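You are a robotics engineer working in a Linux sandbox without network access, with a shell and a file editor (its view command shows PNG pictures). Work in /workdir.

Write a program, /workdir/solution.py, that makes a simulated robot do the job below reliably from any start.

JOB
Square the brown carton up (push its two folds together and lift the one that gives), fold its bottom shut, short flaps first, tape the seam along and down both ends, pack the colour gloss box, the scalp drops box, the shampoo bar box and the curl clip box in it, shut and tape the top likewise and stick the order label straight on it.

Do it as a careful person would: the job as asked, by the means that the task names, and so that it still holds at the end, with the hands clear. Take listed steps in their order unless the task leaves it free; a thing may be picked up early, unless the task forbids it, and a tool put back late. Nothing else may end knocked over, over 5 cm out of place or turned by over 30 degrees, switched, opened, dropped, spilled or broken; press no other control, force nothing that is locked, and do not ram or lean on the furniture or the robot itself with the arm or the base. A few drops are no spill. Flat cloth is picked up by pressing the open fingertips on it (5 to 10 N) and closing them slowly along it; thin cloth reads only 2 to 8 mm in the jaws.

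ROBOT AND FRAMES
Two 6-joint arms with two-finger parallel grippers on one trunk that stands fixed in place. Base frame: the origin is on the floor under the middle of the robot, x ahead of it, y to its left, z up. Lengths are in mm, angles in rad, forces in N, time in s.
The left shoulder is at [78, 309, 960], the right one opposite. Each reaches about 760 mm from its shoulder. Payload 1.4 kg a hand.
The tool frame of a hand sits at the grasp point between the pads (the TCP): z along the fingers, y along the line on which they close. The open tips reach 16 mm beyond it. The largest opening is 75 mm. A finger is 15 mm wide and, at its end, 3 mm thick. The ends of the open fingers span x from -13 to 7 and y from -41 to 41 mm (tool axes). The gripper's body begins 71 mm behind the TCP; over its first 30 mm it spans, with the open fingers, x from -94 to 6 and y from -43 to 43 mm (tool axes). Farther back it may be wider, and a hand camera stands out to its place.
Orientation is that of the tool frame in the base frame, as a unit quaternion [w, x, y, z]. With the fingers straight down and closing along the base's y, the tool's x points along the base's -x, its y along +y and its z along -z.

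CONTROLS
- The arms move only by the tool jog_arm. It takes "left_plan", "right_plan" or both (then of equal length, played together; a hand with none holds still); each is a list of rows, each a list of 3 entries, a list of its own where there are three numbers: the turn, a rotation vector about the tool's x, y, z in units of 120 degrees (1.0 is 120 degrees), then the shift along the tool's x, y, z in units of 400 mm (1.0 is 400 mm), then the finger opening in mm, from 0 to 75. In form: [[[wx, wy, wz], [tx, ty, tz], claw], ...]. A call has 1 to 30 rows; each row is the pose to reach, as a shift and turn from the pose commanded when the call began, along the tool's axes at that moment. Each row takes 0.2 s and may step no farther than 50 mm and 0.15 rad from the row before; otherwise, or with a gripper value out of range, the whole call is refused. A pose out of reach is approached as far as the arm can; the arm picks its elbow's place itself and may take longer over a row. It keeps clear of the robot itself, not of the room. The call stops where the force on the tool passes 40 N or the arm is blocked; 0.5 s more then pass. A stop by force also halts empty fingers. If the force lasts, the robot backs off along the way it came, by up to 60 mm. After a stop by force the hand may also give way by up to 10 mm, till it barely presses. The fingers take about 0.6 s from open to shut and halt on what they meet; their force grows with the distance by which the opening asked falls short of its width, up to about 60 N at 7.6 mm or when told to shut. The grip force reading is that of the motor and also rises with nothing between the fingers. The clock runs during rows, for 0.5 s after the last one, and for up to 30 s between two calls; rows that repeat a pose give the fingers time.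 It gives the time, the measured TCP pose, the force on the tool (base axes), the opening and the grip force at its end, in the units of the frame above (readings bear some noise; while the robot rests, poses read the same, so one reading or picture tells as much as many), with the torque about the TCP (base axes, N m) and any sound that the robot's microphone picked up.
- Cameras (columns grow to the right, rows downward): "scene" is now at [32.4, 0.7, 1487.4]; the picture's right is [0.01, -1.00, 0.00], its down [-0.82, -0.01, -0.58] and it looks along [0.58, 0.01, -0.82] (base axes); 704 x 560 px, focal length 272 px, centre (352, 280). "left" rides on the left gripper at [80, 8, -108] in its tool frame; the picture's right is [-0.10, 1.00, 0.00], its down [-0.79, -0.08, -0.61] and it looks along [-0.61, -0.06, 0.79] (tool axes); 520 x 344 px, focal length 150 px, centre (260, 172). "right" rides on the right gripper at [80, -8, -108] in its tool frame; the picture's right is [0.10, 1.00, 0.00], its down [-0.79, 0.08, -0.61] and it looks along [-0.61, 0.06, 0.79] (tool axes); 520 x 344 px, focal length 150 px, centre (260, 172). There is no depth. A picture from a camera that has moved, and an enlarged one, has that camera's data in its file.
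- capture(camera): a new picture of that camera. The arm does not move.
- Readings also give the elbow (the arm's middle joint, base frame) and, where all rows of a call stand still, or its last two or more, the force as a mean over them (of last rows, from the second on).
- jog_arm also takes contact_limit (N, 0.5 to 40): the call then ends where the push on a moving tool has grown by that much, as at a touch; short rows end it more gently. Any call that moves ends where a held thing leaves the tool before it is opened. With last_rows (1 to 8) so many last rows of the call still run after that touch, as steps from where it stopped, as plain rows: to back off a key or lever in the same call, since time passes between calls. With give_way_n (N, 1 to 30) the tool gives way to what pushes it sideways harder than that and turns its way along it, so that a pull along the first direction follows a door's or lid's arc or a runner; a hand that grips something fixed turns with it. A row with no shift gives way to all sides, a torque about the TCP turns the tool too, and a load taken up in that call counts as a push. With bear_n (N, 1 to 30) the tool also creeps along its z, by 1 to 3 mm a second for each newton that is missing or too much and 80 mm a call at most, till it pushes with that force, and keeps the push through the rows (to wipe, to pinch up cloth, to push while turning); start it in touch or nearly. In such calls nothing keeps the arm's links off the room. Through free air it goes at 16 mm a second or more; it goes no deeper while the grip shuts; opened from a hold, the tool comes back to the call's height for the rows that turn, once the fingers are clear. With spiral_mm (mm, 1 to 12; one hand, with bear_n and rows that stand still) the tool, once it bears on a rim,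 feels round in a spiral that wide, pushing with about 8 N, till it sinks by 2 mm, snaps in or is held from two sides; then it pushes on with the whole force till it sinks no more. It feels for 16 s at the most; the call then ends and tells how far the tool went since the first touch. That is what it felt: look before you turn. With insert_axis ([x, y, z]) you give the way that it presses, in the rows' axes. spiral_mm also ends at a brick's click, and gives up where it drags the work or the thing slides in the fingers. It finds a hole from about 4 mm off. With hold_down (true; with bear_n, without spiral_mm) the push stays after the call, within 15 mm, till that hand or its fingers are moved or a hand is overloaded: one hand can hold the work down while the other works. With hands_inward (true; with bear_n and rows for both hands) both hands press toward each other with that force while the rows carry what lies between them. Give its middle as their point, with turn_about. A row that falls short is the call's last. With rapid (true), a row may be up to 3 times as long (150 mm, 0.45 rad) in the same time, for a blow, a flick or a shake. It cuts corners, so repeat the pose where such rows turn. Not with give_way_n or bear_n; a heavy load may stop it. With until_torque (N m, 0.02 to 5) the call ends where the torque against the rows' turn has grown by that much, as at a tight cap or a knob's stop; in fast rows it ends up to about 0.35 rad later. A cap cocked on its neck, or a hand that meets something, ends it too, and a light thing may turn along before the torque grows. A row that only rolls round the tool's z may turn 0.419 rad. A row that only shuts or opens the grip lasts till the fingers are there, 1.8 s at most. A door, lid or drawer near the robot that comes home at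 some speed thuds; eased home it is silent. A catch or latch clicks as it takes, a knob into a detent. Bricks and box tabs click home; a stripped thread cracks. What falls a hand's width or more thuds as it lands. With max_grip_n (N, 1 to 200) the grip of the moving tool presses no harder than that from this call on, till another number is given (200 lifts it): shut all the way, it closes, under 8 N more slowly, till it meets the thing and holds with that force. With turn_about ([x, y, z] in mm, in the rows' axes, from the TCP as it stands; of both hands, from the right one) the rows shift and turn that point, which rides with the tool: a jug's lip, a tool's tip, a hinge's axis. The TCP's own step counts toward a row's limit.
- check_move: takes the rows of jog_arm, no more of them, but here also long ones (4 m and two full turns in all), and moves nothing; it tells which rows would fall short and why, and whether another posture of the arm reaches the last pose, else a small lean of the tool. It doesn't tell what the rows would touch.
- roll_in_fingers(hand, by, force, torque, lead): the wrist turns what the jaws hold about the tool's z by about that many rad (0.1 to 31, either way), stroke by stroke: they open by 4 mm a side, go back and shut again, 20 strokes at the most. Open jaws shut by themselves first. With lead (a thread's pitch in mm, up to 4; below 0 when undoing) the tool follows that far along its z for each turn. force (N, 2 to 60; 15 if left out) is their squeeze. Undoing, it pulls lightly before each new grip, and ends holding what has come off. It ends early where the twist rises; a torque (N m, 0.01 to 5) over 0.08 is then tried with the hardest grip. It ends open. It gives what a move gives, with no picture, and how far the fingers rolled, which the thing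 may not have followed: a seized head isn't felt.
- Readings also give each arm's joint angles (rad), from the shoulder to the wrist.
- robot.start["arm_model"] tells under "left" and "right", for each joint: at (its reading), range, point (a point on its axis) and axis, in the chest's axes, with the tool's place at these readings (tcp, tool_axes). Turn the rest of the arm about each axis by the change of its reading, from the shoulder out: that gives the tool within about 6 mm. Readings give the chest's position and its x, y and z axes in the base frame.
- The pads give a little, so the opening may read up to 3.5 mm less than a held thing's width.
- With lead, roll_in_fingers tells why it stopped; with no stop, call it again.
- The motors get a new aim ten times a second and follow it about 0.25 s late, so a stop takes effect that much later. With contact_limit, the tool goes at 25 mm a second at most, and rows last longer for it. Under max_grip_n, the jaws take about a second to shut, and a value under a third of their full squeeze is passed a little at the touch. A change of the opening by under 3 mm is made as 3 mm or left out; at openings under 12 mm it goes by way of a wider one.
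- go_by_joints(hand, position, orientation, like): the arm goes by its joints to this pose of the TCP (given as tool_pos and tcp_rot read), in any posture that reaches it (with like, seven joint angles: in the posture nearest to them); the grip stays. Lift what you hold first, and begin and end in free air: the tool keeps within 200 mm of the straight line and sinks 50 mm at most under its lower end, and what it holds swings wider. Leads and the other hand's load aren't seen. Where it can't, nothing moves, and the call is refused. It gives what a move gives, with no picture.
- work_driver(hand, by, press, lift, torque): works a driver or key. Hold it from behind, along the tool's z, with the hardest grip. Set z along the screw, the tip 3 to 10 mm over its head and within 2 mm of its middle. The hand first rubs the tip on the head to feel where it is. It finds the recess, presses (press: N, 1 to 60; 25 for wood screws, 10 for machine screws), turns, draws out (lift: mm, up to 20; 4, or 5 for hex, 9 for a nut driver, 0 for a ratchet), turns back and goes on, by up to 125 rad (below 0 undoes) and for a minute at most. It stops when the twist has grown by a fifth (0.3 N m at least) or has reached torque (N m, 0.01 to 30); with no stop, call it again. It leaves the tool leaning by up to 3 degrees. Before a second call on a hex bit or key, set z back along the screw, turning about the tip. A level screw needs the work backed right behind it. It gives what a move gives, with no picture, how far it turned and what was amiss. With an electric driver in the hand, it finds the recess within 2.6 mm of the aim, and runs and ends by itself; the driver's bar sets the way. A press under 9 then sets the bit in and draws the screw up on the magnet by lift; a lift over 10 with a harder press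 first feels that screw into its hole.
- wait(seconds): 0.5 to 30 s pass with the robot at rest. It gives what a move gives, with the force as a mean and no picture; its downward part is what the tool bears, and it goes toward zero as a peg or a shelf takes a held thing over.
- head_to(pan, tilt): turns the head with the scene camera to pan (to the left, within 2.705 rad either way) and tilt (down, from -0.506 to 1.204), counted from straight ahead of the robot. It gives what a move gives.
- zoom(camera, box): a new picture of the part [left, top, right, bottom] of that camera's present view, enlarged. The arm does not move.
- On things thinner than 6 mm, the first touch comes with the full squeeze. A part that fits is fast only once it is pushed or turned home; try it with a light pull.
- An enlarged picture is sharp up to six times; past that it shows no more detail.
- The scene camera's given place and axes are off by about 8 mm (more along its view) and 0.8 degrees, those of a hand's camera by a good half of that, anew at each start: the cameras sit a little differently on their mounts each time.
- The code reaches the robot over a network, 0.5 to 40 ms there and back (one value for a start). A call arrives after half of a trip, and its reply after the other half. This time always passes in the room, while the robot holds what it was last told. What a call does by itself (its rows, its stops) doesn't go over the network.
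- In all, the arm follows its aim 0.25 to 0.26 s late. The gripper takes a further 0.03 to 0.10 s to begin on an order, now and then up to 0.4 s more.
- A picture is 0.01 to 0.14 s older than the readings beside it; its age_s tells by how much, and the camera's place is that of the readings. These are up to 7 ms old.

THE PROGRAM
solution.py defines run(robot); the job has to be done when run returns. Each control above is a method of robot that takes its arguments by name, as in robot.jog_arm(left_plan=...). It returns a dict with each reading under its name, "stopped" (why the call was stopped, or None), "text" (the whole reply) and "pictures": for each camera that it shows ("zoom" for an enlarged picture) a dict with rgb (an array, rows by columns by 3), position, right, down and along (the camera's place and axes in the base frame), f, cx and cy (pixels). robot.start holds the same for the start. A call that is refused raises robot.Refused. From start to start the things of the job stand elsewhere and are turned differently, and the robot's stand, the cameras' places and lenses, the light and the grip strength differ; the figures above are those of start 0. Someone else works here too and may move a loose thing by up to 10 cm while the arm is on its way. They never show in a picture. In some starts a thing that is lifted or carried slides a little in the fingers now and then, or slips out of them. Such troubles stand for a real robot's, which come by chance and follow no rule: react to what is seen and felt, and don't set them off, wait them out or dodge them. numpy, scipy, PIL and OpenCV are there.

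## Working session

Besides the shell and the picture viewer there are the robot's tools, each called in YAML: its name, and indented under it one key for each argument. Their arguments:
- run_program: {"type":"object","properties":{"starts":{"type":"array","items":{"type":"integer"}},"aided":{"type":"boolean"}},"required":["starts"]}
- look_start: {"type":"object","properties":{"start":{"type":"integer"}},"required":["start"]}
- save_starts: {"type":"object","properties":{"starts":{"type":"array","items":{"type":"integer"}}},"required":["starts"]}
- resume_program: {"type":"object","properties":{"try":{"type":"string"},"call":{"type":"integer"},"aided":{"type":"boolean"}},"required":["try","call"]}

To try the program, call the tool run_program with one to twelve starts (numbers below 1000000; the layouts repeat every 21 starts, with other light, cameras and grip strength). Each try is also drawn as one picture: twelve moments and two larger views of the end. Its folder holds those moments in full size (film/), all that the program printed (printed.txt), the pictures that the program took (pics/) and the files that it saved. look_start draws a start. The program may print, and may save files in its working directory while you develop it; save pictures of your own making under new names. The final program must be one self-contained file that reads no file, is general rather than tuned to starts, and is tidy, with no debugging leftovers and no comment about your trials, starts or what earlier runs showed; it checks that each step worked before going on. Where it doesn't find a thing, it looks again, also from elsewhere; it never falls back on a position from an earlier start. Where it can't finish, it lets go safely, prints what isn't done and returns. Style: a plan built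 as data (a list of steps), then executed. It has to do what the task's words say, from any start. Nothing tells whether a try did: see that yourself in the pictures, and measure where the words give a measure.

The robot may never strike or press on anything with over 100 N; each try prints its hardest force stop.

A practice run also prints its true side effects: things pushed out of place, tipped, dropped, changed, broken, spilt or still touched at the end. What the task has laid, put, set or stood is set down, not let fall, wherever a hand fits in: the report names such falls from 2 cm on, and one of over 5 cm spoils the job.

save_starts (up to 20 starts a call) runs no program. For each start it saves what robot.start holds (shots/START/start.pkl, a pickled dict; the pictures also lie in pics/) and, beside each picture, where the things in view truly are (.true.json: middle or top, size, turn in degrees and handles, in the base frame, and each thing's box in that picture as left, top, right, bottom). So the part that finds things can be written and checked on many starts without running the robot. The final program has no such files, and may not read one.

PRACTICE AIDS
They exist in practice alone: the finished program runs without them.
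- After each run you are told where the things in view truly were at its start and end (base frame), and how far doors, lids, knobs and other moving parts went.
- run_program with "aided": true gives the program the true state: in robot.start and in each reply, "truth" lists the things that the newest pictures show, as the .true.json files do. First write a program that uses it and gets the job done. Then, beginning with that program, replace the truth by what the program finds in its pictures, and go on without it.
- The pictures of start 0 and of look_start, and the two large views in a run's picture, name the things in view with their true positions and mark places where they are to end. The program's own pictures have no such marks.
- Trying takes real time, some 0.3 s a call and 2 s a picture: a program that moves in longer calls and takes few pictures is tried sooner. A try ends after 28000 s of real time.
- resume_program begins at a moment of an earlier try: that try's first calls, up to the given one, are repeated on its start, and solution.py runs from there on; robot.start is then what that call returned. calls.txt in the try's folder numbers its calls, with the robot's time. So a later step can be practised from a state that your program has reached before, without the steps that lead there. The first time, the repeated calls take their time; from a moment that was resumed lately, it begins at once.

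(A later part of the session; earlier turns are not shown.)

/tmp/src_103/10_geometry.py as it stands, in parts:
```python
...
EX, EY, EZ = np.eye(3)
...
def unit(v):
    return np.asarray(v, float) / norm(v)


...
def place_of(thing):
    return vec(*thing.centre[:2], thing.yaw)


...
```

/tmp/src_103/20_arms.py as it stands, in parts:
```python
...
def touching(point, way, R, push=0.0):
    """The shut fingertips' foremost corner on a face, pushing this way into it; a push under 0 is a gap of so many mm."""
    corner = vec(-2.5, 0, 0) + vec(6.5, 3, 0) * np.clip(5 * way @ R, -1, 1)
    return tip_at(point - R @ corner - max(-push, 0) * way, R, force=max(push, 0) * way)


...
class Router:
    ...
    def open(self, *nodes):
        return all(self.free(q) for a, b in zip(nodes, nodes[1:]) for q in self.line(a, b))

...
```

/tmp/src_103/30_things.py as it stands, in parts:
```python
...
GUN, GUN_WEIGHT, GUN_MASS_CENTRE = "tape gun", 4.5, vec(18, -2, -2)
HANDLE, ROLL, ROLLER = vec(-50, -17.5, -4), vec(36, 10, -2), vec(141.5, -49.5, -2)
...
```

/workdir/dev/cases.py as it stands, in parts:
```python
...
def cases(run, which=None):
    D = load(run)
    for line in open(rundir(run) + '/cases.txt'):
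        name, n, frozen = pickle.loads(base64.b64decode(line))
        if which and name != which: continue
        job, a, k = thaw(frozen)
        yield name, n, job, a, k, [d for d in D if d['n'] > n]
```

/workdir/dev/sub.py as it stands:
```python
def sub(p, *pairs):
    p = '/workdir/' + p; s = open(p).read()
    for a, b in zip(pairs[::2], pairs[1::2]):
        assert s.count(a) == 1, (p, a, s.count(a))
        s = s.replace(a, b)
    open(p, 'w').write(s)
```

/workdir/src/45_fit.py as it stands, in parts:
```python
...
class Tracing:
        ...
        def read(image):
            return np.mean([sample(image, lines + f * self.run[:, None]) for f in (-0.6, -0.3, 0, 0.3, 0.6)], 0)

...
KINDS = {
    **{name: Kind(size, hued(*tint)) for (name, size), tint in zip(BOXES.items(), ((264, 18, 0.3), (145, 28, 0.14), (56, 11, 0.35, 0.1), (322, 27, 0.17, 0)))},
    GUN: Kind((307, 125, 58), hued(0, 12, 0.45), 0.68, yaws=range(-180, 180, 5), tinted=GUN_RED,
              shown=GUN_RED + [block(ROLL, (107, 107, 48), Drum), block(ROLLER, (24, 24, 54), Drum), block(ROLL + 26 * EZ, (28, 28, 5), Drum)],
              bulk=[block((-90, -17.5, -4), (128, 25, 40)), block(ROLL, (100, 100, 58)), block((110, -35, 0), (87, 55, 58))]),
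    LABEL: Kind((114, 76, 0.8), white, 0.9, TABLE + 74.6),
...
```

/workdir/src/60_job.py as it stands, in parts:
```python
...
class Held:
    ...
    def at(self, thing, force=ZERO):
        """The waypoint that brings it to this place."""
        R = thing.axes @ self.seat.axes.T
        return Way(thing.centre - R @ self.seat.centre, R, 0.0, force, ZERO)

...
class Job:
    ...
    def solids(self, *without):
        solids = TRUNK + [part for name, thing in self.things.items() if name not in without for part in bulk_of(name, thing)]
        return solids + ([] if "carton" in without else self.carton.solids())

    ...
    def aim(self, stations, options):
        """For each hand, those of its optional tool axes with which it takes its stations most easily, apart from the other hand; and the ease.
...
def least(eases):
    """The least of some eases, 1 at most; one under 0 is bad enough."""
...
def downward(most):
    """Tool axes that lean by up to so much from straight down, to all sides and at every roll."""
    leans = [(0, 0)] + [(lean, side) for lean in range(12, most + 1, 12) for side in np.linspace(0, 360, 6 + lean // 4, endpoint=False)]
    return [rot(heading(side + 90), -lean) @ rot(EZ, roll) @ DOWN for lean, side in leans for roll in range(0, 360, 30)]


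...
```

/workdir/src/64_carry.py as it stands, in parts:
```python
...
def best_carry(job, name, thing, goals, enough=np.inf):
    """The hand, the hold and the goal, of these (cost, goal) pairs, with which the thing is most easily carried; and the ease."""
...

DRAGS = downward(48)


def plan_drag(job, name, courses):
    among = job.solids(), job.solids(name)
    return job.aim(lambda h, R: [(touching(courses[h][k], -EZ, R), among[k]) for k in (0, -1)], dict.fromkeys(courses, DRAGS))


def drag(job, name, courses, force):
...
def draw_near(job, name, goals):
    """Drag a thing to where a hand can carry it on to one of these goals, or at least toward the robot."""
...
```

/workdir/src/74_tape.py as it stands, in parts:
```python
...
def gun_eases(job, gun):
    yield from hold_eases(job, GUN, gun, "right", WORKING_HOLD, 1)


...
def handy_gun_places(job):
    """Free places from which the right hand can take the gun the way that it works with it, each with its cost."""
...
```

```bash
cd /workdir; python3 - <<'E'
exec(open('/workdir/dev/sub.py').read())
sub('src/64_carry.py', '''DRAGS = downward(48)


def plan_drag(job, name, courses):
    among = job.solids(), job.solids(name)
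    return job.aim(lambda h, R: [(touching(courses[h][k], -EZ, R), among[k]) for k in (0, -1)], dict.fromkeys(courses, DRAGS))
''', '''def plan_drag(job, name, courses):
    """On the gun's hub only a steep finger is safe from slipping off."""
    among, options = (job.solids(), job.solids(name)), downward(24 if name == GUN else 48)
    return job.aim(lambda h, R: [(touching(courses[h][k], -EZ, R), among[k]) for k in (0, -1)], dict.fromkeys(courses, options))
''')
E
cat src/70_carton.py; cat src/80_plan.py
```

```text
# ---------------------------------------------------------------- squaring and turning the carton

WORK_YAW = 105.0
# The right fingertip's way: its angle and radius about the lower layer's right crease, the hand's tilt, its push and its height.
ARC = [(0, 142, 25, 2, -6), (6, 141, 25, 3), (13, 141, 32, 3), (21, 141, 45, 3),
       (30, 135, None, 3), (42, 125, None, 3), (60, 120, None, 1), (80, 120, None, 1), (100, 120, None, 1)]


class Squaring:
    """The hands' places for squaring a flat carton: the left one pins the ledge by which the lower layer's flap
    stands out, and so holds the left fold, while the right one pushes the right fold toward it and lifts it."""

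    def __init__(self, flat):
        self.along = along = unit(level(flat.along))
        self.away = away = np.cross(along, EZ)
        left_fold, self.hinge = (level(crease) + TABLE * EZ for crease in flat.creases()[:2])
        self.ledge = left_fold - 115 * along - (HEIGHT / 2 + FLAP) * away
        self.pin = frame(0.75 * away - 0.4 * along - EZ, y=away)
        self.slant = frame(0.3 * away + 0.7 * along - 0.7 * EZ, x=-away)

    def pinning(self, depth, height, force=ZERO):
        return tip_at(self.ledge + depth * self.away + height * EZ, self.pin, force=force)

    def pushing(self, angle, radius, tilt=None, push=0.0, height=0.0):
        R = self.slant if tilt is None else frame(sin(tilt) * self.along - cos(tilt) * EZ, x=-self.away)
        point = self.hinge + radius * (sin(angle) * EZ - cos(angle) * self.along) + height * EZ
        return tip_at(point, R, force=push * (self.along + EZ / 3))


def squaring_eases(job, flat):
    plan, around, loose = Squaring(flat), job.solids("carton"), job.solids("carton", "table")
    yield (plan.ledge[0] - job.top()[0, 0]) / 20
    yield from job.body.eases("right", [(way, around) for way in (plan.pushing(0, 166, 25), plan.pushing(21, 141, 45), plan.pushing(137, 110))])
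    yield from job.body.eases("left", [(plan.pinning(-8, 4), around)])
    yield from (clearance(flat.sheared(angle).solids(), loose) / 10 for angle in (2, 135))


def lay_ready(job):
    """Slide the flat carton to where it can be squared and bent past square without touching anything."""
    for _ in range(4):
        start = measure(job)
        if least(squaring_eases(job, start)) > 0.55:
            return
        options = [(norm(shift[:2]) / 400 + abs(yaw - start.yaw) / 200, start.placed(*start.centre[:2] + shift, yaw))
                   for shift in grid((-60, 121, 10), (-90, 121, 10)) for yaw in range(75, 111, 5)]
        goal, ease = best_of(options, lambda flat: squaring_eases(job, flat))
        log('lay', place_of(start), '->', place_of(goal), round(ease, 2))
        if ease < least(squaring_eases(job, start)) + 0.15:
            break
        course = [start.placed(*place_of(start) + f * (place_of(goal) - place_of(start))) for f in np.linspace(0, 1, 5)]
        drag(job, "carton", {hand: [there.shell.at(115 * side, 3, -25) for there in course] for hand, side in SIDE.items()}, 6)
        job.carton = goal
    feasible((None, least(squaring_eases(job, measure(job)))), "square the carton")


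def pin_ledge(job, plan, height):
    """Feel for the table, go at this height above it up to the upper layer's edge and press down; gives how high the fingertip then rests."""
    body = job.body
    for _ in range(3):
        body.move(plan.pinning(-8, 15), step=8, exact=2)
        body.move(plan.pinning(-8, 0, -2 * EZ), step=2, hold=2, tag='table')
        if norm(level(body.left.p - body.left.goal.p)) < 7:
            break
    table = body.left.tip[2] - TABLE
    for depth in (-8, -3, 1, 5, 8):
        body.move(plan.pinning(depth, table + height), exact=3)
    body.move(plan.pinning(8, table + 3, 2 * plan.away - 12 * EZ), hold=2, tag='press')
    return body.left.tip[2] - TABLE - table


def opens(job, flat):
    """Whether the carton that was so flat has begun to open; it may instead have stayed as it was, or been tilted as a whole."""
    picture = clear_picture(job, flat.solids(), 600, ())
    shapes = [(flat.sheared(angle), rot(flat.along, -tilt)) for angle, tilt in ((22, 0), (20, 3), (2, 0), (2, 20))]
    fits = [fit_carton(job, shape.put(shape.centre, R @ shape.axes), picture, (), 6) for shape, R in shapes]
    log('  opens', [(round(carton.angle), round(score, 2)) for carton, score in fits]); see(job, snap=False)
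    return max(fits, key=lambda pair: pair[1])[0].angle > 12


def lift_fold(job, plan, first):
    """Push the right fold toward the pinned one and lift it, from this point of its arc on; whether it gives."""
    body = job.body
    if first == 0:
        body.move(right=plan.pushing(0, 166, 25, height=15), step=8, exact=1)
        body.move(right=plan.pushing(0, 166, 25, height=-6), step=3, hold=2)
    body.move(right=plan.pushing(*ARC[first]), step=4, hold=2, tag='touch')
    if first == 0 and (body.right.goal.p - body.right.p) @ plan.along < 3:
        return False
    if first < 3:
        body.move(right=[plan.pushing(*point) for point in ARC[first + 1:4]], step=3, turn=2, hold=1, tag='lift')
        if not opens(job, job.carton):
            body.move(right=[plan.pushing(*point) for point in ARC[2:0:-1]], step=6)
            return False
    body.move(right=[plan.pushing(*point) for point in ARC[max(first, 4):]], step=8, turn=3)
    return True


def square_up(job):
    """Open the carton and bend it past square, so that its creases spring back to square. The ledge is narrow, and may take some tries."""
    body, height = job.body, 6.0
    for _ in range(6):
        if measure(job, *(job.carton.sheared(angle) for angle in (2, 20, 40, 60, 80, 95)), shear=8).angle < 12:
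            lay_ready(job)
        start = job.carton
        if start.angle > 80:
            return
        plan = Squaring(start)
        first = max((k for k, point in enumerate(ARC) if point[0] < start.angle - 12), default=0)
        angle, _, tilt = ARC[first][:3]
        ready = plan.pushing(angle, 166 + 14 * (first > 0), tilt, height=35 * (first < 2))
        job.travel(left=plan.pinning(-12, 35), right=ready)
        rest = pin_ledge(job, plan, height)
        if 1.5 < rest < 7.5 and lift_fold(job, plan, first):
            body.move(right=[plan.pushing(120, 112), plan.pushing(137, 110)], step=8, hold=2, tag='over')
            job.carton, ready = start.sheared(88), plan.pushing(60, 150)
            body.wait(7)
            body.move(right=[plan.pushing(angle, 110) for angle in (120, 100, 80, 60)], step=12)
        else:
            log('MISS', round(rest, 1), height)
            height += 0.8 * np.sign(4 - rest)
        body.move([plan.pinning(8, 18), plan.pinning(-35, 30)], ready, step=10)
    raise Failed("the carton does not open")


def on_flap(flap, hold, grip, off=0):
    """The jaws on a flap, or drawn so far off it: so far along it, slanted so much in its plane, and with the camera to this side."""
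    shift, slant, side = hold
    along, normal, out = flap.axes.T
    return Way(flap.at(shift, 0, 10 + off), frame(sin(slant) * along - cos(slant) * out, y=side * normal), grip, ZERO, ZERO)


def raising(start, xy, yaw, rising):
    """The poses through which the carton is led to this place; a rising one turns up over its far edge on the way.

    While it lies, its upper flap is bent up a little, so that the hand is clear of the robot.
    """
    axis, twist, course = unit(level(start.along)), wrap(yaw - start.yaw, 180), []
    for angle, share, lift in ((0, 0, 0), (15, 0.1, 14), (30, 0.4, 24), (48, 0.7, 30), (64, 0.9, 29), (79, 1, 25), (90, 1, 16), (90, 1, -3)):
        there = start.put(start.centre[:2] + share * (xy - start.centre[:2]), rot(EZ, share * twist) @ rot(axis, rising * angle) @ start.axes)
        there = replace(there, centre=there.centre + lift * EZ)
        course.append(there.folded(["back"], BOTTOM, -15) if abs(there.axes[2, 2]) < 0.1 else there)
    return course


def sagging(carton, key):
    """The carton as it may hang from this flap, whose crease gives."""
    crease, R = carton.hinge(*key)[0], rot(unit(level(carton.along)), -12)
    return replace(carton, centre=crease + R @ (carton.centre - crease), axes=R @ carton.axes)


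def skewed(carton):
    return [carton.put(carton.centre, angle=angle) for angle in (54, 66, 78, 102)]


def lead_by_flap(job, start):
    """Take the open carton by a flap, which leaves it square, and stand it on the flaps of its top at the work spot.

    Where no hold reaches through all of that, it is only slid there as it lies.
    """
    body, key, lying = job.body, ("back", BOTTOM), start.axes[2, 2] > -0.9
    around, loose = job.solids("carton"), job.solids("carton", "table")
    gripped, options = raising(start, job.work_spot, WORK_YAW, lying)[0].flap(*key), []
    for dx, dy, yaw, rising in product((0, 20, 40), (0, -20, 20, -40, 40), (WORK_YAW, 95), {lying, False}):
        course = raising(start, job.work_spot + (dx + 60 * (lying and not rising), dy), yaw, rising)
        cost = (dx + abs(dy)) / 200 + (WORK_YAW - yaw) / 100 + 0.7 * (lying and not rising)
        room = min(clearance(there.solids(), loose) for there in course[2:] + [sagging(there, key) for there in course[2:-2] if rising]) / 12
        among = [(there.flap(*key), around + [s for s in there.solids() if norm(s.centre - there.flap(*key).centre) > 1]) for there in course]
        options += [(cost + (abs(shift) + abs(slant)) / 500, (hand, (shift, slant, side), course, room, among))
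                    for hand, shift, slant, side in product(SIDE, (0, -25, 25, -50, 50), range(-60, 61, 10), (1, -1))]

    def nearing(hold, off):
        return replace(on_flap(start.flap(*key), hold, 50, off), R=on_flap(gripped, hold, 0).R)

    def checks(option):
        hand, hold, _, room, among = option
        yield room
        yield gaps(body.arms[hand].spheres_at(on_flap(among[-1][0], hold, 4))[16:], [among[-1][0]]).min() / 8
        yield from body.eases(hand, [(on_flap(flap, hold, 4), solids) for flap, solids in among[1:-1]])
        yield from body.eases(hand, [(on_flap(among[-1][0], hold, 50, off), among[-1][1]) for off in (0, 52)])
        yield from body.eases(hand, [(nearing(hold, off), among[0][1]) for off in (0, 52)])

    found = best_of(options, checks)
    hand, hold, course, _, _ = feasible(found, "stand the carton up")
    log('hold', hand, hold, place_of(course[-1]), round(found[1], 2))
    job.travel(exact=1, **{hand: nearing(hold, 52)})
    body.move(**{hand: nearing(hold, 0)}, step=15, exact=1)
    body.move(**{hand: on_flap(gripped, hold, 0.0)}, hold=9, max_grip_n=25, tag='clamped')
    if not 1 < body.arms[hand].width < 8:
        raise Failed("the flap is not in the fingers")
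    body.move(**{hand: [on_flap(there.flap(*key), hold, 0.0) for there in course[1:-1]]}, step=14, turn=5, tag='led')
    body.move(**{hand: on_flap(course[-1].flap(*key), hold, 0.0)}, step=8, turn=4, exact=1, tag='set')
    body.move(**{hand: Way(grip=50.0)}, hold=2, max_grip_n=200)
    body.move(**{hand: on_flap(course[-1].flap(*key), hold, 50, 55)}, step=15)
    job.carton = course[-1].put(course[-1].centre, flaps=start.flaps)


def stand_up(job):
    before = []
    for _ in range(4):
        start = measure(job, *before, *skewed(job.carton), shear=3)
        if start.axes[2, 2] < -0.9 and norm(start.centre[:2] - job.work_spot) < 65 and abs(wrap(start.yaw - WORK_YAW, 180)) < 20:
            return
        lead_by_flap(job, start)
        before = [start]
    raise Failed("the carton does not stay standing")


def pinch_spots(carton, axis, point):
    """Spots on the two walls across this axis of the carton, in line with this point, for the hand on either side:
    each one's place and the way into its wall, in the carton's axes."""
    side, spots = np.sign(carton.axes[1, axis]), {}
    for hand in SIDE:
        wall = max(map(carton.wall, WALLS), key=lambda wall: -side * SIDE[hand] * wall.axes[:, 1] @ carton.axes[:, axis])
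        inward = wall.axes[:, 1]
        spots[hand] = (point - ((point - wall.centre) @ inward + BOARD / 2) * inward - carton.centre) @ carton.axes, inward @ carton.axes
    return spots


@dataclass
class Lead:
    """The carton's way through some poses, led by a fingertip on each of two spots that push so hard and weigh on it so much; it may stray so far."""
    course: list
    spots: dict
    force: float
    weighs: tuple = (0.0,)
    strays: float = 10.0

    def touch(self, hand, R, k, push):
        there, (place, way) = self.course[k], self.spots[hand]
        tip = touching(there.shell.at(*place), there.axes @ way, R, push)
        return replace(tip, force=tip.force - self.weighs[min(k, len(self.weighs) - 1)] * EZ) if push > 0 else tip

    def plan(self, job):
        """The tool axes for each hand, and the ease."""
        last, around = len(self.course) - 1, job.solids("carton")
        room = min(clearance(there.solids(), job.solids("carton", "table")) for there in self.course[last // 2:]) / self.strays
        if room < 0:
            return None, room
        marks = [(0, -25), (last, -25)] + [(k, 0) for k in {0, last // 3, 2 * last // 3, last}]
        among = [around + self.course[k].solids() for k, _ in marks]
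        options = {h: [R for R in downward(72) if min(R[:, 2] @ there.axes @ way for there in self.course) > 0.25] for h, (_, way) in self.spots.items()}
        R, ease = job.aim(lambda h, axes: [(self.touch(h, axes, *mark), solids) for mark, solids in zip(marks, among)], options)
        return R, min(ease, room)

    def run(self, job):
        body, last, R = job.body, len(self.course) - 1, feasible(self.plan(job), "lead the carton")

        def both(stations, push):
            return {h: [self.touch(h, R[h], k, push) for k in stations] for h in SIDE}

        job.travel(**{h: self.touch(h, R[h], 0, -25) for h in SIDE})
        body.move(**both([0], -7), exact=2, tag='near')
        body.move(**both([0], self.force), step=4, hold=1)
        for k in range(1, last + 1, 3):
            body.move(**both(range(k, min(k + 3, last + 1)), self.force), step=10, hold=1)
        body.move(**both([last], 0), step=4)
        body.move(**both([last], -25), step=8)
        job.carton = self.course[-1]


def shoving(start, xy, twist, axis, lift):
    course = [start.placed(*start.centre[:2] + f * (xy - start.centre[:2]), start.yaw + f * twist)
              for f in np.linspace(0, 1, 4 + int(abs(twist) / 12))]
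    course[1:-1] = [replace(there, centre=there.centre + lift * EZ) for there in course[1:-1]]
    return Lead(course, pinch_spots(start, axis, start.centre + 22 * EZ), 4 + len(start.goods) / 4)


def bring(job, xy, yaw, slack=20):
    """Slide and turn the carton to this place, a stroke at a time, each by a pair of walls that face the hands.

    Where it stands well over the table's edge, on which it could catch, it is lifted a little. The fuller it is, the more it trails the fingers.
    """
    for _ in range(8):
        start = job.carton
        turn, shift = (yaw - start.yaw + 100) % 360 - 100, xy - start.centre[:2]
        if abs(turn) < slack / 3 and norm(shift) < slack:
            return
        trail = len(start.goods) / len(BOXES)
        turn, aim = turn + trail * np.clip(turn, -7, 7), xy + trail * np.clip(shift[0], -11, 11) * vec(1, 0)
        options, lift = [], 9 * (job.on_table(start.solids()) < -35)
        for axis in (0, 1):
            line = azimuth(start.axes[:, axis]) % 180
            if abs(start.axes[2, axis]) < 0.1 and 25 < line < 155:
                twists = {float(np.clip(turn, min(limit - line, 0), max(180 - limit - line, 0))) for limit in (32, 42, 52, 62)}
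                options += [(abs(turn - twist) / 100 + abs(line + twist / 2 - 90) / 1000, shoving(start, aim, twist, axis, lift))
                            for twist in twists if abs(twist) > 10 or twist == turn]
        feasible(best_of(options, lambda lead: [lead.plan(job)[1]], 0.6), "turn the carton").run(job)
        measure(job, shear=1)
    raise Failed("the carton does not get to its place")


def seam_way(carton):
    """Along the carton, toward the robot's left."""
    return unit(level(carton.along)) * np.sign(carton.along[1])


def nearest_yaw(carton, yaw):
    return carton.yaw + wrap(yaw - carton.yaw, 180)


def tipping(start):
    """The carton tips away from the robot onto its next face, held by its end walls near their upper far corner."""
    axis = seam_way(start)
    away = np.cross(axis, EZ)

    def extent(carton):
        spread = np.vstack([solid.corners() for solid in carton.solids()])
        return (spread @ away).max(), spread[spread[:, 2] < TABLE + 1.5] @ away

    far, course = extent(start)[0], []
    for angle in (0, 6, 14, 24, 34, 45, 57, 70, 82, 90):
        there = start.put(start.centre[:2], rot(axis, angle) @ start.axes)
        out, feet = extent(there)
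        shift = min(far - (feet.max() if angle < 90 else feet.min()), far + 100 - out)
        course.append(replace(there, centre=there.centre + shift * away))
    corner = max(start.wall("left").corners(), key=lambda point: point @ (away + EZ))
    return Lead(course, pinch_spots(start, 0, corner - 16 * (away + EZ)), 5, (0, 1.5, 1.5, 1.5, 1, 0.5), 45)


def turn_upright(job):
    """Tip the carton over twice, each time from a place with room behind it."""
    for _ in range(4):
        start = measure(job)
        if start.axes[2, 2] > 0.9:
            return
        near = job.top()[0, 0] + 62
        places = [start.placed(x, job.work_spot[1] + dy, nearest_yaw(start, yaw)) for x, dy, yaw in product((max(near, 370), near), (0, -40, 40, -80), (90, 100))]
        options = [(0.1 + 0.01 * k, there) for k, there in enumerate(places)] + [(0, start)]
        there = feasible(best_of(options, lambda there: [tipping(there).plan(job)[1]], 0.6), "tip the carton over")
        bring(job, there.centre[:2], there.yaw, 15)
        before = job.carton
        tipping(before).run(job)
        measure(job, before)
    raise Failed("the carton does not tip over")




# ---------------------------------------------------------------- the plan

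ATTEMPTS = 4


@dataclass
class Step:
    what: str
    do: callable
    args: tuple = ()


PLAN = [Step("look the table over", survey),
        Step("make room for the carton", make_room),
        Step("square the carton up", square_up),
        Step("fold the bottom's short flaps", fold_short, (BOTTOM,)),
        Step("fold the bottom's long flaps", fold_long, (BOTTOM,)),
        Step("tape the bottom over one end", tape, (BOTTOM,)),
        Step("tape the bottom over the other end", tape, (BOTTOM,)),
        Step("turn the carton upright", turn_upright),
        *(Step(f"pack the {name}", pack, (name,)) for name in BOXES),
        Step("fold the top's short flaps", fold_short, (TOP,)),
        Step("fold the top's long flaps", fold_long, (TOP,)),
        Step("tape the top over one end", tape, (TOP,)),
        Step("tape the top over the other end", tape, (TOP,)),
        Step("lay the label on the carton", lay_label),
        Step("press the label down", press_label),
        Step("put the tape gun back", return_gun)]


def let_go(job, for_good):
    """After a mishap: stop pushing, let go of what should not be held, put back what is, and take the hands away.

    The label, which would stick wherever it is put, stays in the hand while there is another try.
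    """
    body = job.body
    for hand in SIDE:
        body.halt(hand)
    if job.slipped():
        note_fall(job)
    body.move(**{h: Way(grip=min(arm.width + 30, OPEN) if job.idle(h) and not arm.goal.grip and arm.width > 1 else None) for h, arm in body.arms.items()},
              hold=3)
    for hand in SIDE:
        with suppress(Crowded):
            body.back_off(hand, job.solids())
    with suppress(Failed):
        job.park(*filter(job.idle, SIDE))
    if job.held and (job.held.name != LABEL or for_good):
        put_back(job)
    job.park(*filter(job.idle, SIDE))


def attempt(job, step):
    """Whether the step was done; after a mishap it is begun again from a new look."""
    for k in range(1, ATTEMPTS + 1):
        try:
            step.do(job, *step.args)
            return True
        except (Failed, job.body.robot.Refused) as mishap:
            print(f"{step.what}: {mishap}")
            log('MISHAP', step.what, mishap, '#', job.body.robot.n)
        for _ in range(3):
            with suppress(Failed, job.body.robot.Refused):
                let_go(job, k == ATTEMPTS)
                break
        else:
            break
    return False


def run(robot):
    job = Job(robot)
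    for k, step in enumerate(PLAN):
        if not attempt(job, step):
            print("Not done: " + "; ".join(left.what for left in PLAN[k:]) + ".")
            return
    print("The carton is packed, taped and labelled.")
```

```bash
cd /workdir; cat dev/x21.py; cat dev/all.sh; cat dev/mk.sh; cat dev/cases.py; cat dev/clean.py
```

```text
STEPS=[('survey',survey),('room',make_room),('square',square_up),('stand',stand_up),('short',fold_short,BOTTOM),('long',fold_long,BOTTOM),
 ('tape1',tape,BOTTOM),('tape2',tape,BOTTOM),('upright',turn_upright)]+[(n.split()[0],pack,n) for n in BOXES]+[('tshort',fold_short,TOP),('tlong',fold_long,TOP),('tape3',tape,TOP),('tape4',tape,TOP),('lay',lay_label),('press',press_label),('gunback',return_gun)]
RETRY=True
#!/bin/bash
# all.sh last from K... : dry runs, two at a time
cp /workdir/solution.py /tmp/sol_fake.py; export OMP_NUM_THREADS=1; last=$1; from=$2; shift 2; [ $from = - ] && from=
printf '%s\n' "$@" | xargs -P2 -I{} sh -c "echo {} \$(python3 /workdir/dev/fake.py {} $last $from 2>&1 | tail -1) \$(grep -c '^carry' /tmp/fake/{}/out.txt) carries \$(grep -c '!!\|no route' /tmp/fake/{}/out.txt) warn \$(grep '^==' /tmp/fake/{}/out.txt | tail -1) \$(grep 'Failed:\|Error' /tmp/fake/{}/out.txt | tail -1)"
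#!/bin/bash
# mk.sh experiment.py [run step] : solution.py = src/* + harness + experiment (+ the state after that step of that run)
cd /workdir
cat src/[1-8]*.py dev/harness.py $1 > solution.py
if [ -n "$2" ]; then d=$(ls -d runs/$2*); read n s < $d/state_$3.txt; echo "STATE='$s'" >> solution.py; echo "resume $(basename $d) call $n: $(grep "^$n " $d/calls.txt)"; fi
python3 -m py_compile solution.py; date
"""Replay of recorded perception cases: for name, n, job, args, kw, shots in cases(run)"""
exec(open('/workdir/dev/data.py').read())
import base64
def cases(run, which=None):
    D = load(run)
    for line in open(rundir(run) + '/cases.txt'):
        name, n, frozen = pickle.loads(base64.b64decode(line))
        if which and name != which: continue
        job, a, k = thaw(frozen)
        yield name, n, job, a, k, [d for d in D if d['n'] > n]
"""solution.py = src/* without the development logging"""
import glob,re,ast,builtins,sys
parts=[open(f).read().strip('\n') for f in sorted(glob.glob('/workdir/src/[1-8]*.py'))]
t='\n\n\n'.join(parts)+'\n'
t=re.sub(r'^ *log\(.*\n','',t,flags=re.M); t=re.sub(r", tag='\w+'",'',t); t=re.sub(r'\n{4,}','\n\n\n',t)
out=sys.argv[1] if len(sys.argv)>1 else '/workdir/solution.py'
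open(out,'w').write(t)
tree=ast.parse(t)
stored={n.id for n in ast.walk(tree) if isinstance(n,ast.Name) and not isinstance(n.ctx,ast.Load)}|{n.name for n in ast.walk(tree) if isinstance(n,(ast.FunctionDef,ast.ClassDef,ast.ExceptHandler))}|{n.arg for n in ast.walk(tree) if isinstance(n,ast.arg)}|{(n.asname or n.name) for n in ast.walk(tree) if isinstance(n,ast.alias)}
loaded={n.id for n in ast.walk(tree) if isinstance(n,ast.Name) and isinstance(n.ctx,ast.Load)}|{n.attr for n in ast.walk(tree) if isinstance(n,ast.Attribute)}
print('undefined',{n.id for n in ast.walk(tree) if isinstance(n,ast.Name) and isinstance(n.ctx,ast.Load)}-stored-set(dir(builtins)))
print('unused',stored-loaded)
for f in ast.walk(tree):
    if isinstance(f,ast.FunctionDef):
        s={n.id for n in ast.walk(f) if isinstance(n,ast.Name) and isinstance(n.ctx,ast.Store)}|{a.arg for a in f.args.args}; l={n.id for n in ast.walk(f) if isinstance(n,ast.Name) and isinstance(n.ctx,ast.Load)}
        if s-l-{'_','self'}: print(f.name,s-l-{'_','self'})
print(len(t.split('\n')),'lines; longest',max(map(len,t.split('\n'))))
```

```bash
cd /workdir; cat dev/harness.py; dev/mk.sh dev/x21.py; (dev/all.sh gunback - 0 1 2 3 4 5 6 7 8 9 10 11 12 13 14 15 16 17 18 19 20 > /tmp/dry105.txt 2>&1 &) ; sleep 2; echo started
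```

```text
# ================================================================ development harness
import pickle, base64, time, traceback, json
from scipy import optimize
np.set_printoptions(precision=1, suppress=True, linewidth=200)


def log(*a):
    with open('out.txt', 'a') as f: print(*a, file=f)


class Proxy:
    def __init__(self, robot, n=0):
        self.r, self.n, self.start, self.Refused = robot, n, robot.start, robot.Refused
        self.truth = robot.start.get('truth'); self.read = {k: list(map(float, np.atleast_1d(v))) for k, v in robot.start.items() if k.startswith(('left_', 'right_'))}
    def __getattr__(self, name):
        f = getattr(self.r, name)
        def call(**k):
            self.n += 1
            out = f(**k)
            if 'left_tool_pos' in out: self.read = {k: list(map(float, np.atleast_1d(v))) for k, v in out.items() if k.startswith(('left_', 'right_'))}
            if name in ('capture', 'zoom'):
                self.truth = out.get('truth')
                with open('truth.jsonl', 'a') as g: g.write(json.dumps(dict(n=self.n, call=name, args=k, read=self.read, truth=self.truth)) + '\n')
            if out.get('stopped'): log('  STOP', self.n, out['stopped'])
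            for line in out.get('text', '').split('\n'):
                if name != 'check_move' and any(w in line for w in ('leant', 'would meet', 'thud', 'click', 'crack', 'sound')): log('  TEXT', self.n, line[:200])
            return out
        return call
    def __reduce__(self): return (dict, ())


_move = Body.move
def move(self, left=None, right=None, tag='', **k):
    for h, ws in (('left', left), ('right', right)):
        if ws is not None:
            last = self.arms[h].goal; m = 9
            for w in ws if isinstance(ws, list) else [ws]:
                last = w.after(last); m = min(m, self.arms[h].margin(last))
            if m < 0.04: log('  !! reach', tag, h, round(m, 2))
    ok = _move(self, left, right, **k)
    if tag:
        for h, ws in (('left', left), ('right', right)):
            a = self.arms[h]
            if ws is not None: log(f"  {tag} #{self.robot.n} t={self.last['t']} {h[0]} tip={a.tip} e={a.p - a.goal.p} re={np.degrees(rotvec(a.R @ a.goal.R.T))} w={a.width}")
    for h, ws in (('left', left), ('right', right)):
        a = self.arms[h]
        if ws is not None and not a.goal.force.any() and a.miss()[0] > (4.5 if k.get('exact') else 22):
            log(f"  ?? {tag} #{self.robot.n} {h[0]} e={a.p - a.goal.p} p={a.p} q={a.q.round(2).tolist()} dq={np.degrees(a.solve(a.goal) - a.q)} cmd={np.degrees(a.command - a.reading)} apart={apart(*[b.spheres(b.q, b.goal.grip) for b in self.arms.values()]):.0f} trunk={gaps(a.spheres(a.q, a.goal.grip), TRUNK).min():.0f}")
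    return ok
Body.move = move


_nodes = Router.nodes
def nodes(self):
    out = _nodes(self)
    if out is None: log('  no route', self.arm.hand, [(int(g.argmin()), round(float(g.min()))) for _, g in self.ends], len(self.retreats(self.start)), len(self.retreats(self.end)), self.start.round(2).tolist(), self.end.round(2).tolist())
    return out
Router.nodes = nodes


def project(pic, X):
    d = np.asarray(X, float) - pic["position"]
    z = d @ pic["along"]
    return np.stack([pic["cx"] + pic["f"] * (d @ pic["right"]) / z, pic["cy"] + pic["f"] * (d @ pic["down"]) / z], -1)


def peek(job, X, size, cam='scene'):
    """zoom picture round X"""
    robot = job.body.robot
    if cam != 'scene' or getattr(job, '_scene', None) is None:
        base = robot.capture(camera=cam)['pictures'][cam]
        base = dict(base, shape=base['rgb'].shape, rgb=None)
        if cam == 'scene': job._scene = base
    else: base = job._scene
    u, v = project(base, X); H, W = base['shape'][:2]
    w = min(W, size * base['f'] / ((np.array(X) - base['position']) @ base['along'])); h = w * H / W
    u = np.clip(u, w / 2, W - w / 2); v = np.clip(v, h / 2, H - h / 2)
    return robot.zoom(camera=cam, box=[int(u - w / 2), int(v - h / 2), int(u + w / 2), int(v + h / 2)])['pictures']['zoom']


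def true_carton(truth, prior):
    T = {t['name'].replace('brown carton', '').strip(): t for t in truth if t['name'].startswith('brown carton')}
    c = replace(prior, flaps=dict(prior.flaps))
    for w in ('right', 'left', 'back'):
        if w + ' wall' in T: c.angle = T[w + ' wall']['now'] if w != 'back' else 180 - T['back wall']['now']
    for (w, e) in c.flaps:
        k = f"{w} {'top' if e > 0 else 'bottom'} flap"
        if k in T: c.flaps[w, e] = T[k]['now']
    def at(x): return replace(c, centre=c.centre + x[:3], axes=Rotation.from_rotvec(x[3:] / 100).as_matrix() @ c.axes)
    def res(x):
        m = at(x); r = [x * 0.01]
        for w in WALLS:
            k = '' if w == 'front' else w + ' wall'
            if k in T: r.append(m.wall(w).centre - T[k]['centre'])
            for e in (-1, 1):
                k = f"{w} {'top' if e > 0 else 'bottom'} flap"
                if k in T: r.append(m.hinge(w, e)[0] - T[k]['pivot'])
        return np.concatenate(r)
    s = optimize.least_squares(res, np.zeros(6))
    return at(s.x), float(np.abs(s.fun).max()), T


def brief(c):
    return f"{c.centre} psi={c.yaw:.1f} ang={c.angle:.1f} " + ' '.join(f"{w[0]}{'bt'[e > 0]}={a:.0f}" for (w, e), a in c.flaps.items() if abs(a) > 2)


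def see(job, tag='', size=620, snap=True):
    if snap: peek(job, job.carton.centre, size)
    if not job.body.robot.truth: return
    c, err, T = true_carton(job.body.robot.truth, job.carton)
    up = c.axes[:, np.argmax(np.abs(c.axes[2]))]; up = up * np.sign(up[2])
    log(f"  TRUE {tag} #{job.body.robot.n} {c.centre} psi={c.yaw:.1f} ang={c.angle:.1f} " + ' '.join(f"{k[0]}{k.split()[1][0]}={t['now']:.0f}" for k, t in T.items() if 'flap' in k and abs(t['now']) > 2) + f" up={(up[:2]*57.3)} n={len(T)}")


_fit_carton = fit_carton
SCORES = []
def fit_carton(job, *a, **k):
    c, score = _fit_carton(job, *a, **k); SCORES.append(round(score, 2))
    return c, score


_measure = measure
def measure(job, *a, **k):
    was = job.carton; SCORES.clear()
    try: c = _measure(job, *a, **k)
    except Failed: log('  unseen', SCORES); see(job, snap=False); raise
    log(f"  seen #{job.body.robot.n} {brief(c)} s={SCORES} moved={c.centre[:2] - was.centre[:2]} {wrap(c.yaw - was.yaw):.1f}")
    see(job, snap=False)
    return c


def seat_truth(job, seat):
    t = truth_of(job, job.held.name)
    if t: log('      true', t, 'est', job.body.arms[job.held.hand].tool.bears(seat).centre, 'was', job.body.arms[job.held.hand].tool.bears(job.held.seat).centre)


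def truth_of(job, name):
    t = [t for t in job.body.robot.truth or [] if t['name'] == {GUN: 'red tape gun'}.get(name, name)]
    return t and (t[0]['centre'], t[0]['yaw'], t[0]['tilt'])


def recorded(name):
    f = globals()[name]
    def g(job, *a, **k):
        if isinstance(job.body.robot.r, object) and hasattr(job.body.robot.r, 'zoom'):
            last = job.body.last; job.body.last = {k: v for k, v in last.items() if k not in ('pictures', 'truth', 'arm_model', 'text')}
            with open('cases.txt', 'a') as out: out.write(base64.b64encode(pickle.dumps((name, job.body.robot.n, freeze((job, a, k))))).decode() + '\n')
            job.body.last = last
        return f(job, *a, **k)
    globals()[name] = g


for _name in ('measure', 'find', 'seen_from', 'reseat'): recorded(_name)


def run(robot):
    g = globals()
    first = 0
    log('cwd', __import__('os').getcwd(), sorted(robot.start)[:30])
    if g.get('STATE'):
        first, n, job = pickle.loads(base64.b64decode(STATE))
        job = thaw(job); job.body.robot = Proxy(robot, n)
    else:
        job = Job(Proxy(robot))
    names = [s[0] for s in STEPS]
    if isinstance(first, str): first = names.index(first) + 1
    for name, step, *args in STEPS[first:]:
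        t0 = time.process_time()
        try:
            if not g.get('RETRY'): step(job, *args)
            elif not attempt(job, Step(name, step, tuple(args))): print('failed in', name); return
        except Exception:
            log(traceback.format_exc()[-700:]); print('failed in', name); return
        log(f"== {name} done #{job.body.robot.n} t={job.body.last['t']} cpu={time.process_time() - t0:.1f}")
        job.body.last = {k: v for k, v in job.body.last.items() if k not in ('pictures', 'truth', 'arm_model')}
        with open(f'state_{name}.txt', 'w') as f:
            f.write(f"{job.body.robot.n} " + base64.b64encode(pickle.dumps((name, job.body.robot.n, freeze(job)))).decode())


def freeze(o):
    if isinstance(o, Proxy): return None
    if isinstance(o, Eyes): return ('__obj__', 'Eyes', freeze(dict(mounts=o.mounts, whole={k: replace(p, rgb=p.rgb.shape, hidden=None) for k, p in o.whole.items()})))
    if isinstance(o, np.ndarray): return ('__array__', o.tolist(), o.shape, str(o.dtype))
    if isinstance(o, dict): return {k: freeze(v) for k, v in o.items()}
    if isinstance(o, list): return [freeze(v) for v in o]
    if isinstance(o, tuple): return tuple(freeze(v) for v in o)
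    if isinstance(o, np.generic): return o.item()
    if isinstance(o, type({}.keys())): return list(o)
    if type(o).__name__ in globals() and hasattr(o, '__dict__'): return ('__obj__', type(o).__name__, freeze(vars(o)))
    return o


def thaw(o):
    if isinstance(o, tuple) and o and isinstance(o[0], str) and o[0] == '__array__': return np.array(o[1], o[3]).reshape(o[2])
    if isinstance(o, tuple) and o and isinstance(o[0], str) and o[0] == '__obj__':
        x = object.__new__(globals()[o[1]]); x.__dict__.update(thaw(o[2]))
        if isinstance(x, Picture): x.rgb = np.zeros(x.rgb, np.uint8)
        if isinstance(x, Job) and hasattr(x, 'eyes'): x.eyes.body = x.body
        if isinstance(x, Body): x.left, x.right = x.arms['left'], x.arms['right']
        return x
    if isinstance(o, dict): return {k: thaw(v) for k, v in o.items()}
    if isinstance(o, list): return [thaw(v) for v in o]
    if isinstance(o, tuple): return tuple(thaw(v) for v in o)
    return o



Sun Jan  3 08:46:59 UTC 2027
started
```

```bash
cd /workdir; cat > /tmp/g76.py <<'E'
exec(open('/workdir/dev/cases.py').read())
import time
name,n,job,a,k,shots=list(cases('103_start76','find'))[-1]
print(n,a,place_of(job.things[GUN]), job.gun_home and place_of(job.gun_home))
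job.things[GUN]=KINDS[GUN].at(553,-607,72)
t=time.time()
print('ease work', least(gun_eases(job, job.things[GUN])))
goals=handy_gun_places(job); print(len(goals), time.time()-t)
how,ease=best_carry(job,GUN,job.things[GUN],goals); print(ease, how and (how[0],how[1].p,how[1].R[:,2].round(2),place_of(how[2])), time.time()-t)
import builtins
def drag_by(job,name,shift):
    thing=job.things[name]; top=thing.at(*ROLL+29*EZ); pts=[top-6*unit(shift), top+shift-6*unit(shift)]
    print('drag',shift,plan_drag(job,name,{'right':pts})[1])
draw_near.__globals__['drag_by']=drag_by
try: draw_near(job,GUN,goals)
except Failed as e: print(e)
print(time.time()-t)
E
OMP_NUM_THREADS=1 python3 /tmp/g76.py 2>&1 | tail
```

```text
1326 ('tape gun',) [ 552.8 -606.6   71.7] [ 444.7 -640.2   -8.5]
ease work -0.0332903618451913
96 1.5475828647613525
-inf None 1.6165544986724854
drag [-50.   86.6   0. ] 1.0
2.6840054988861084
```

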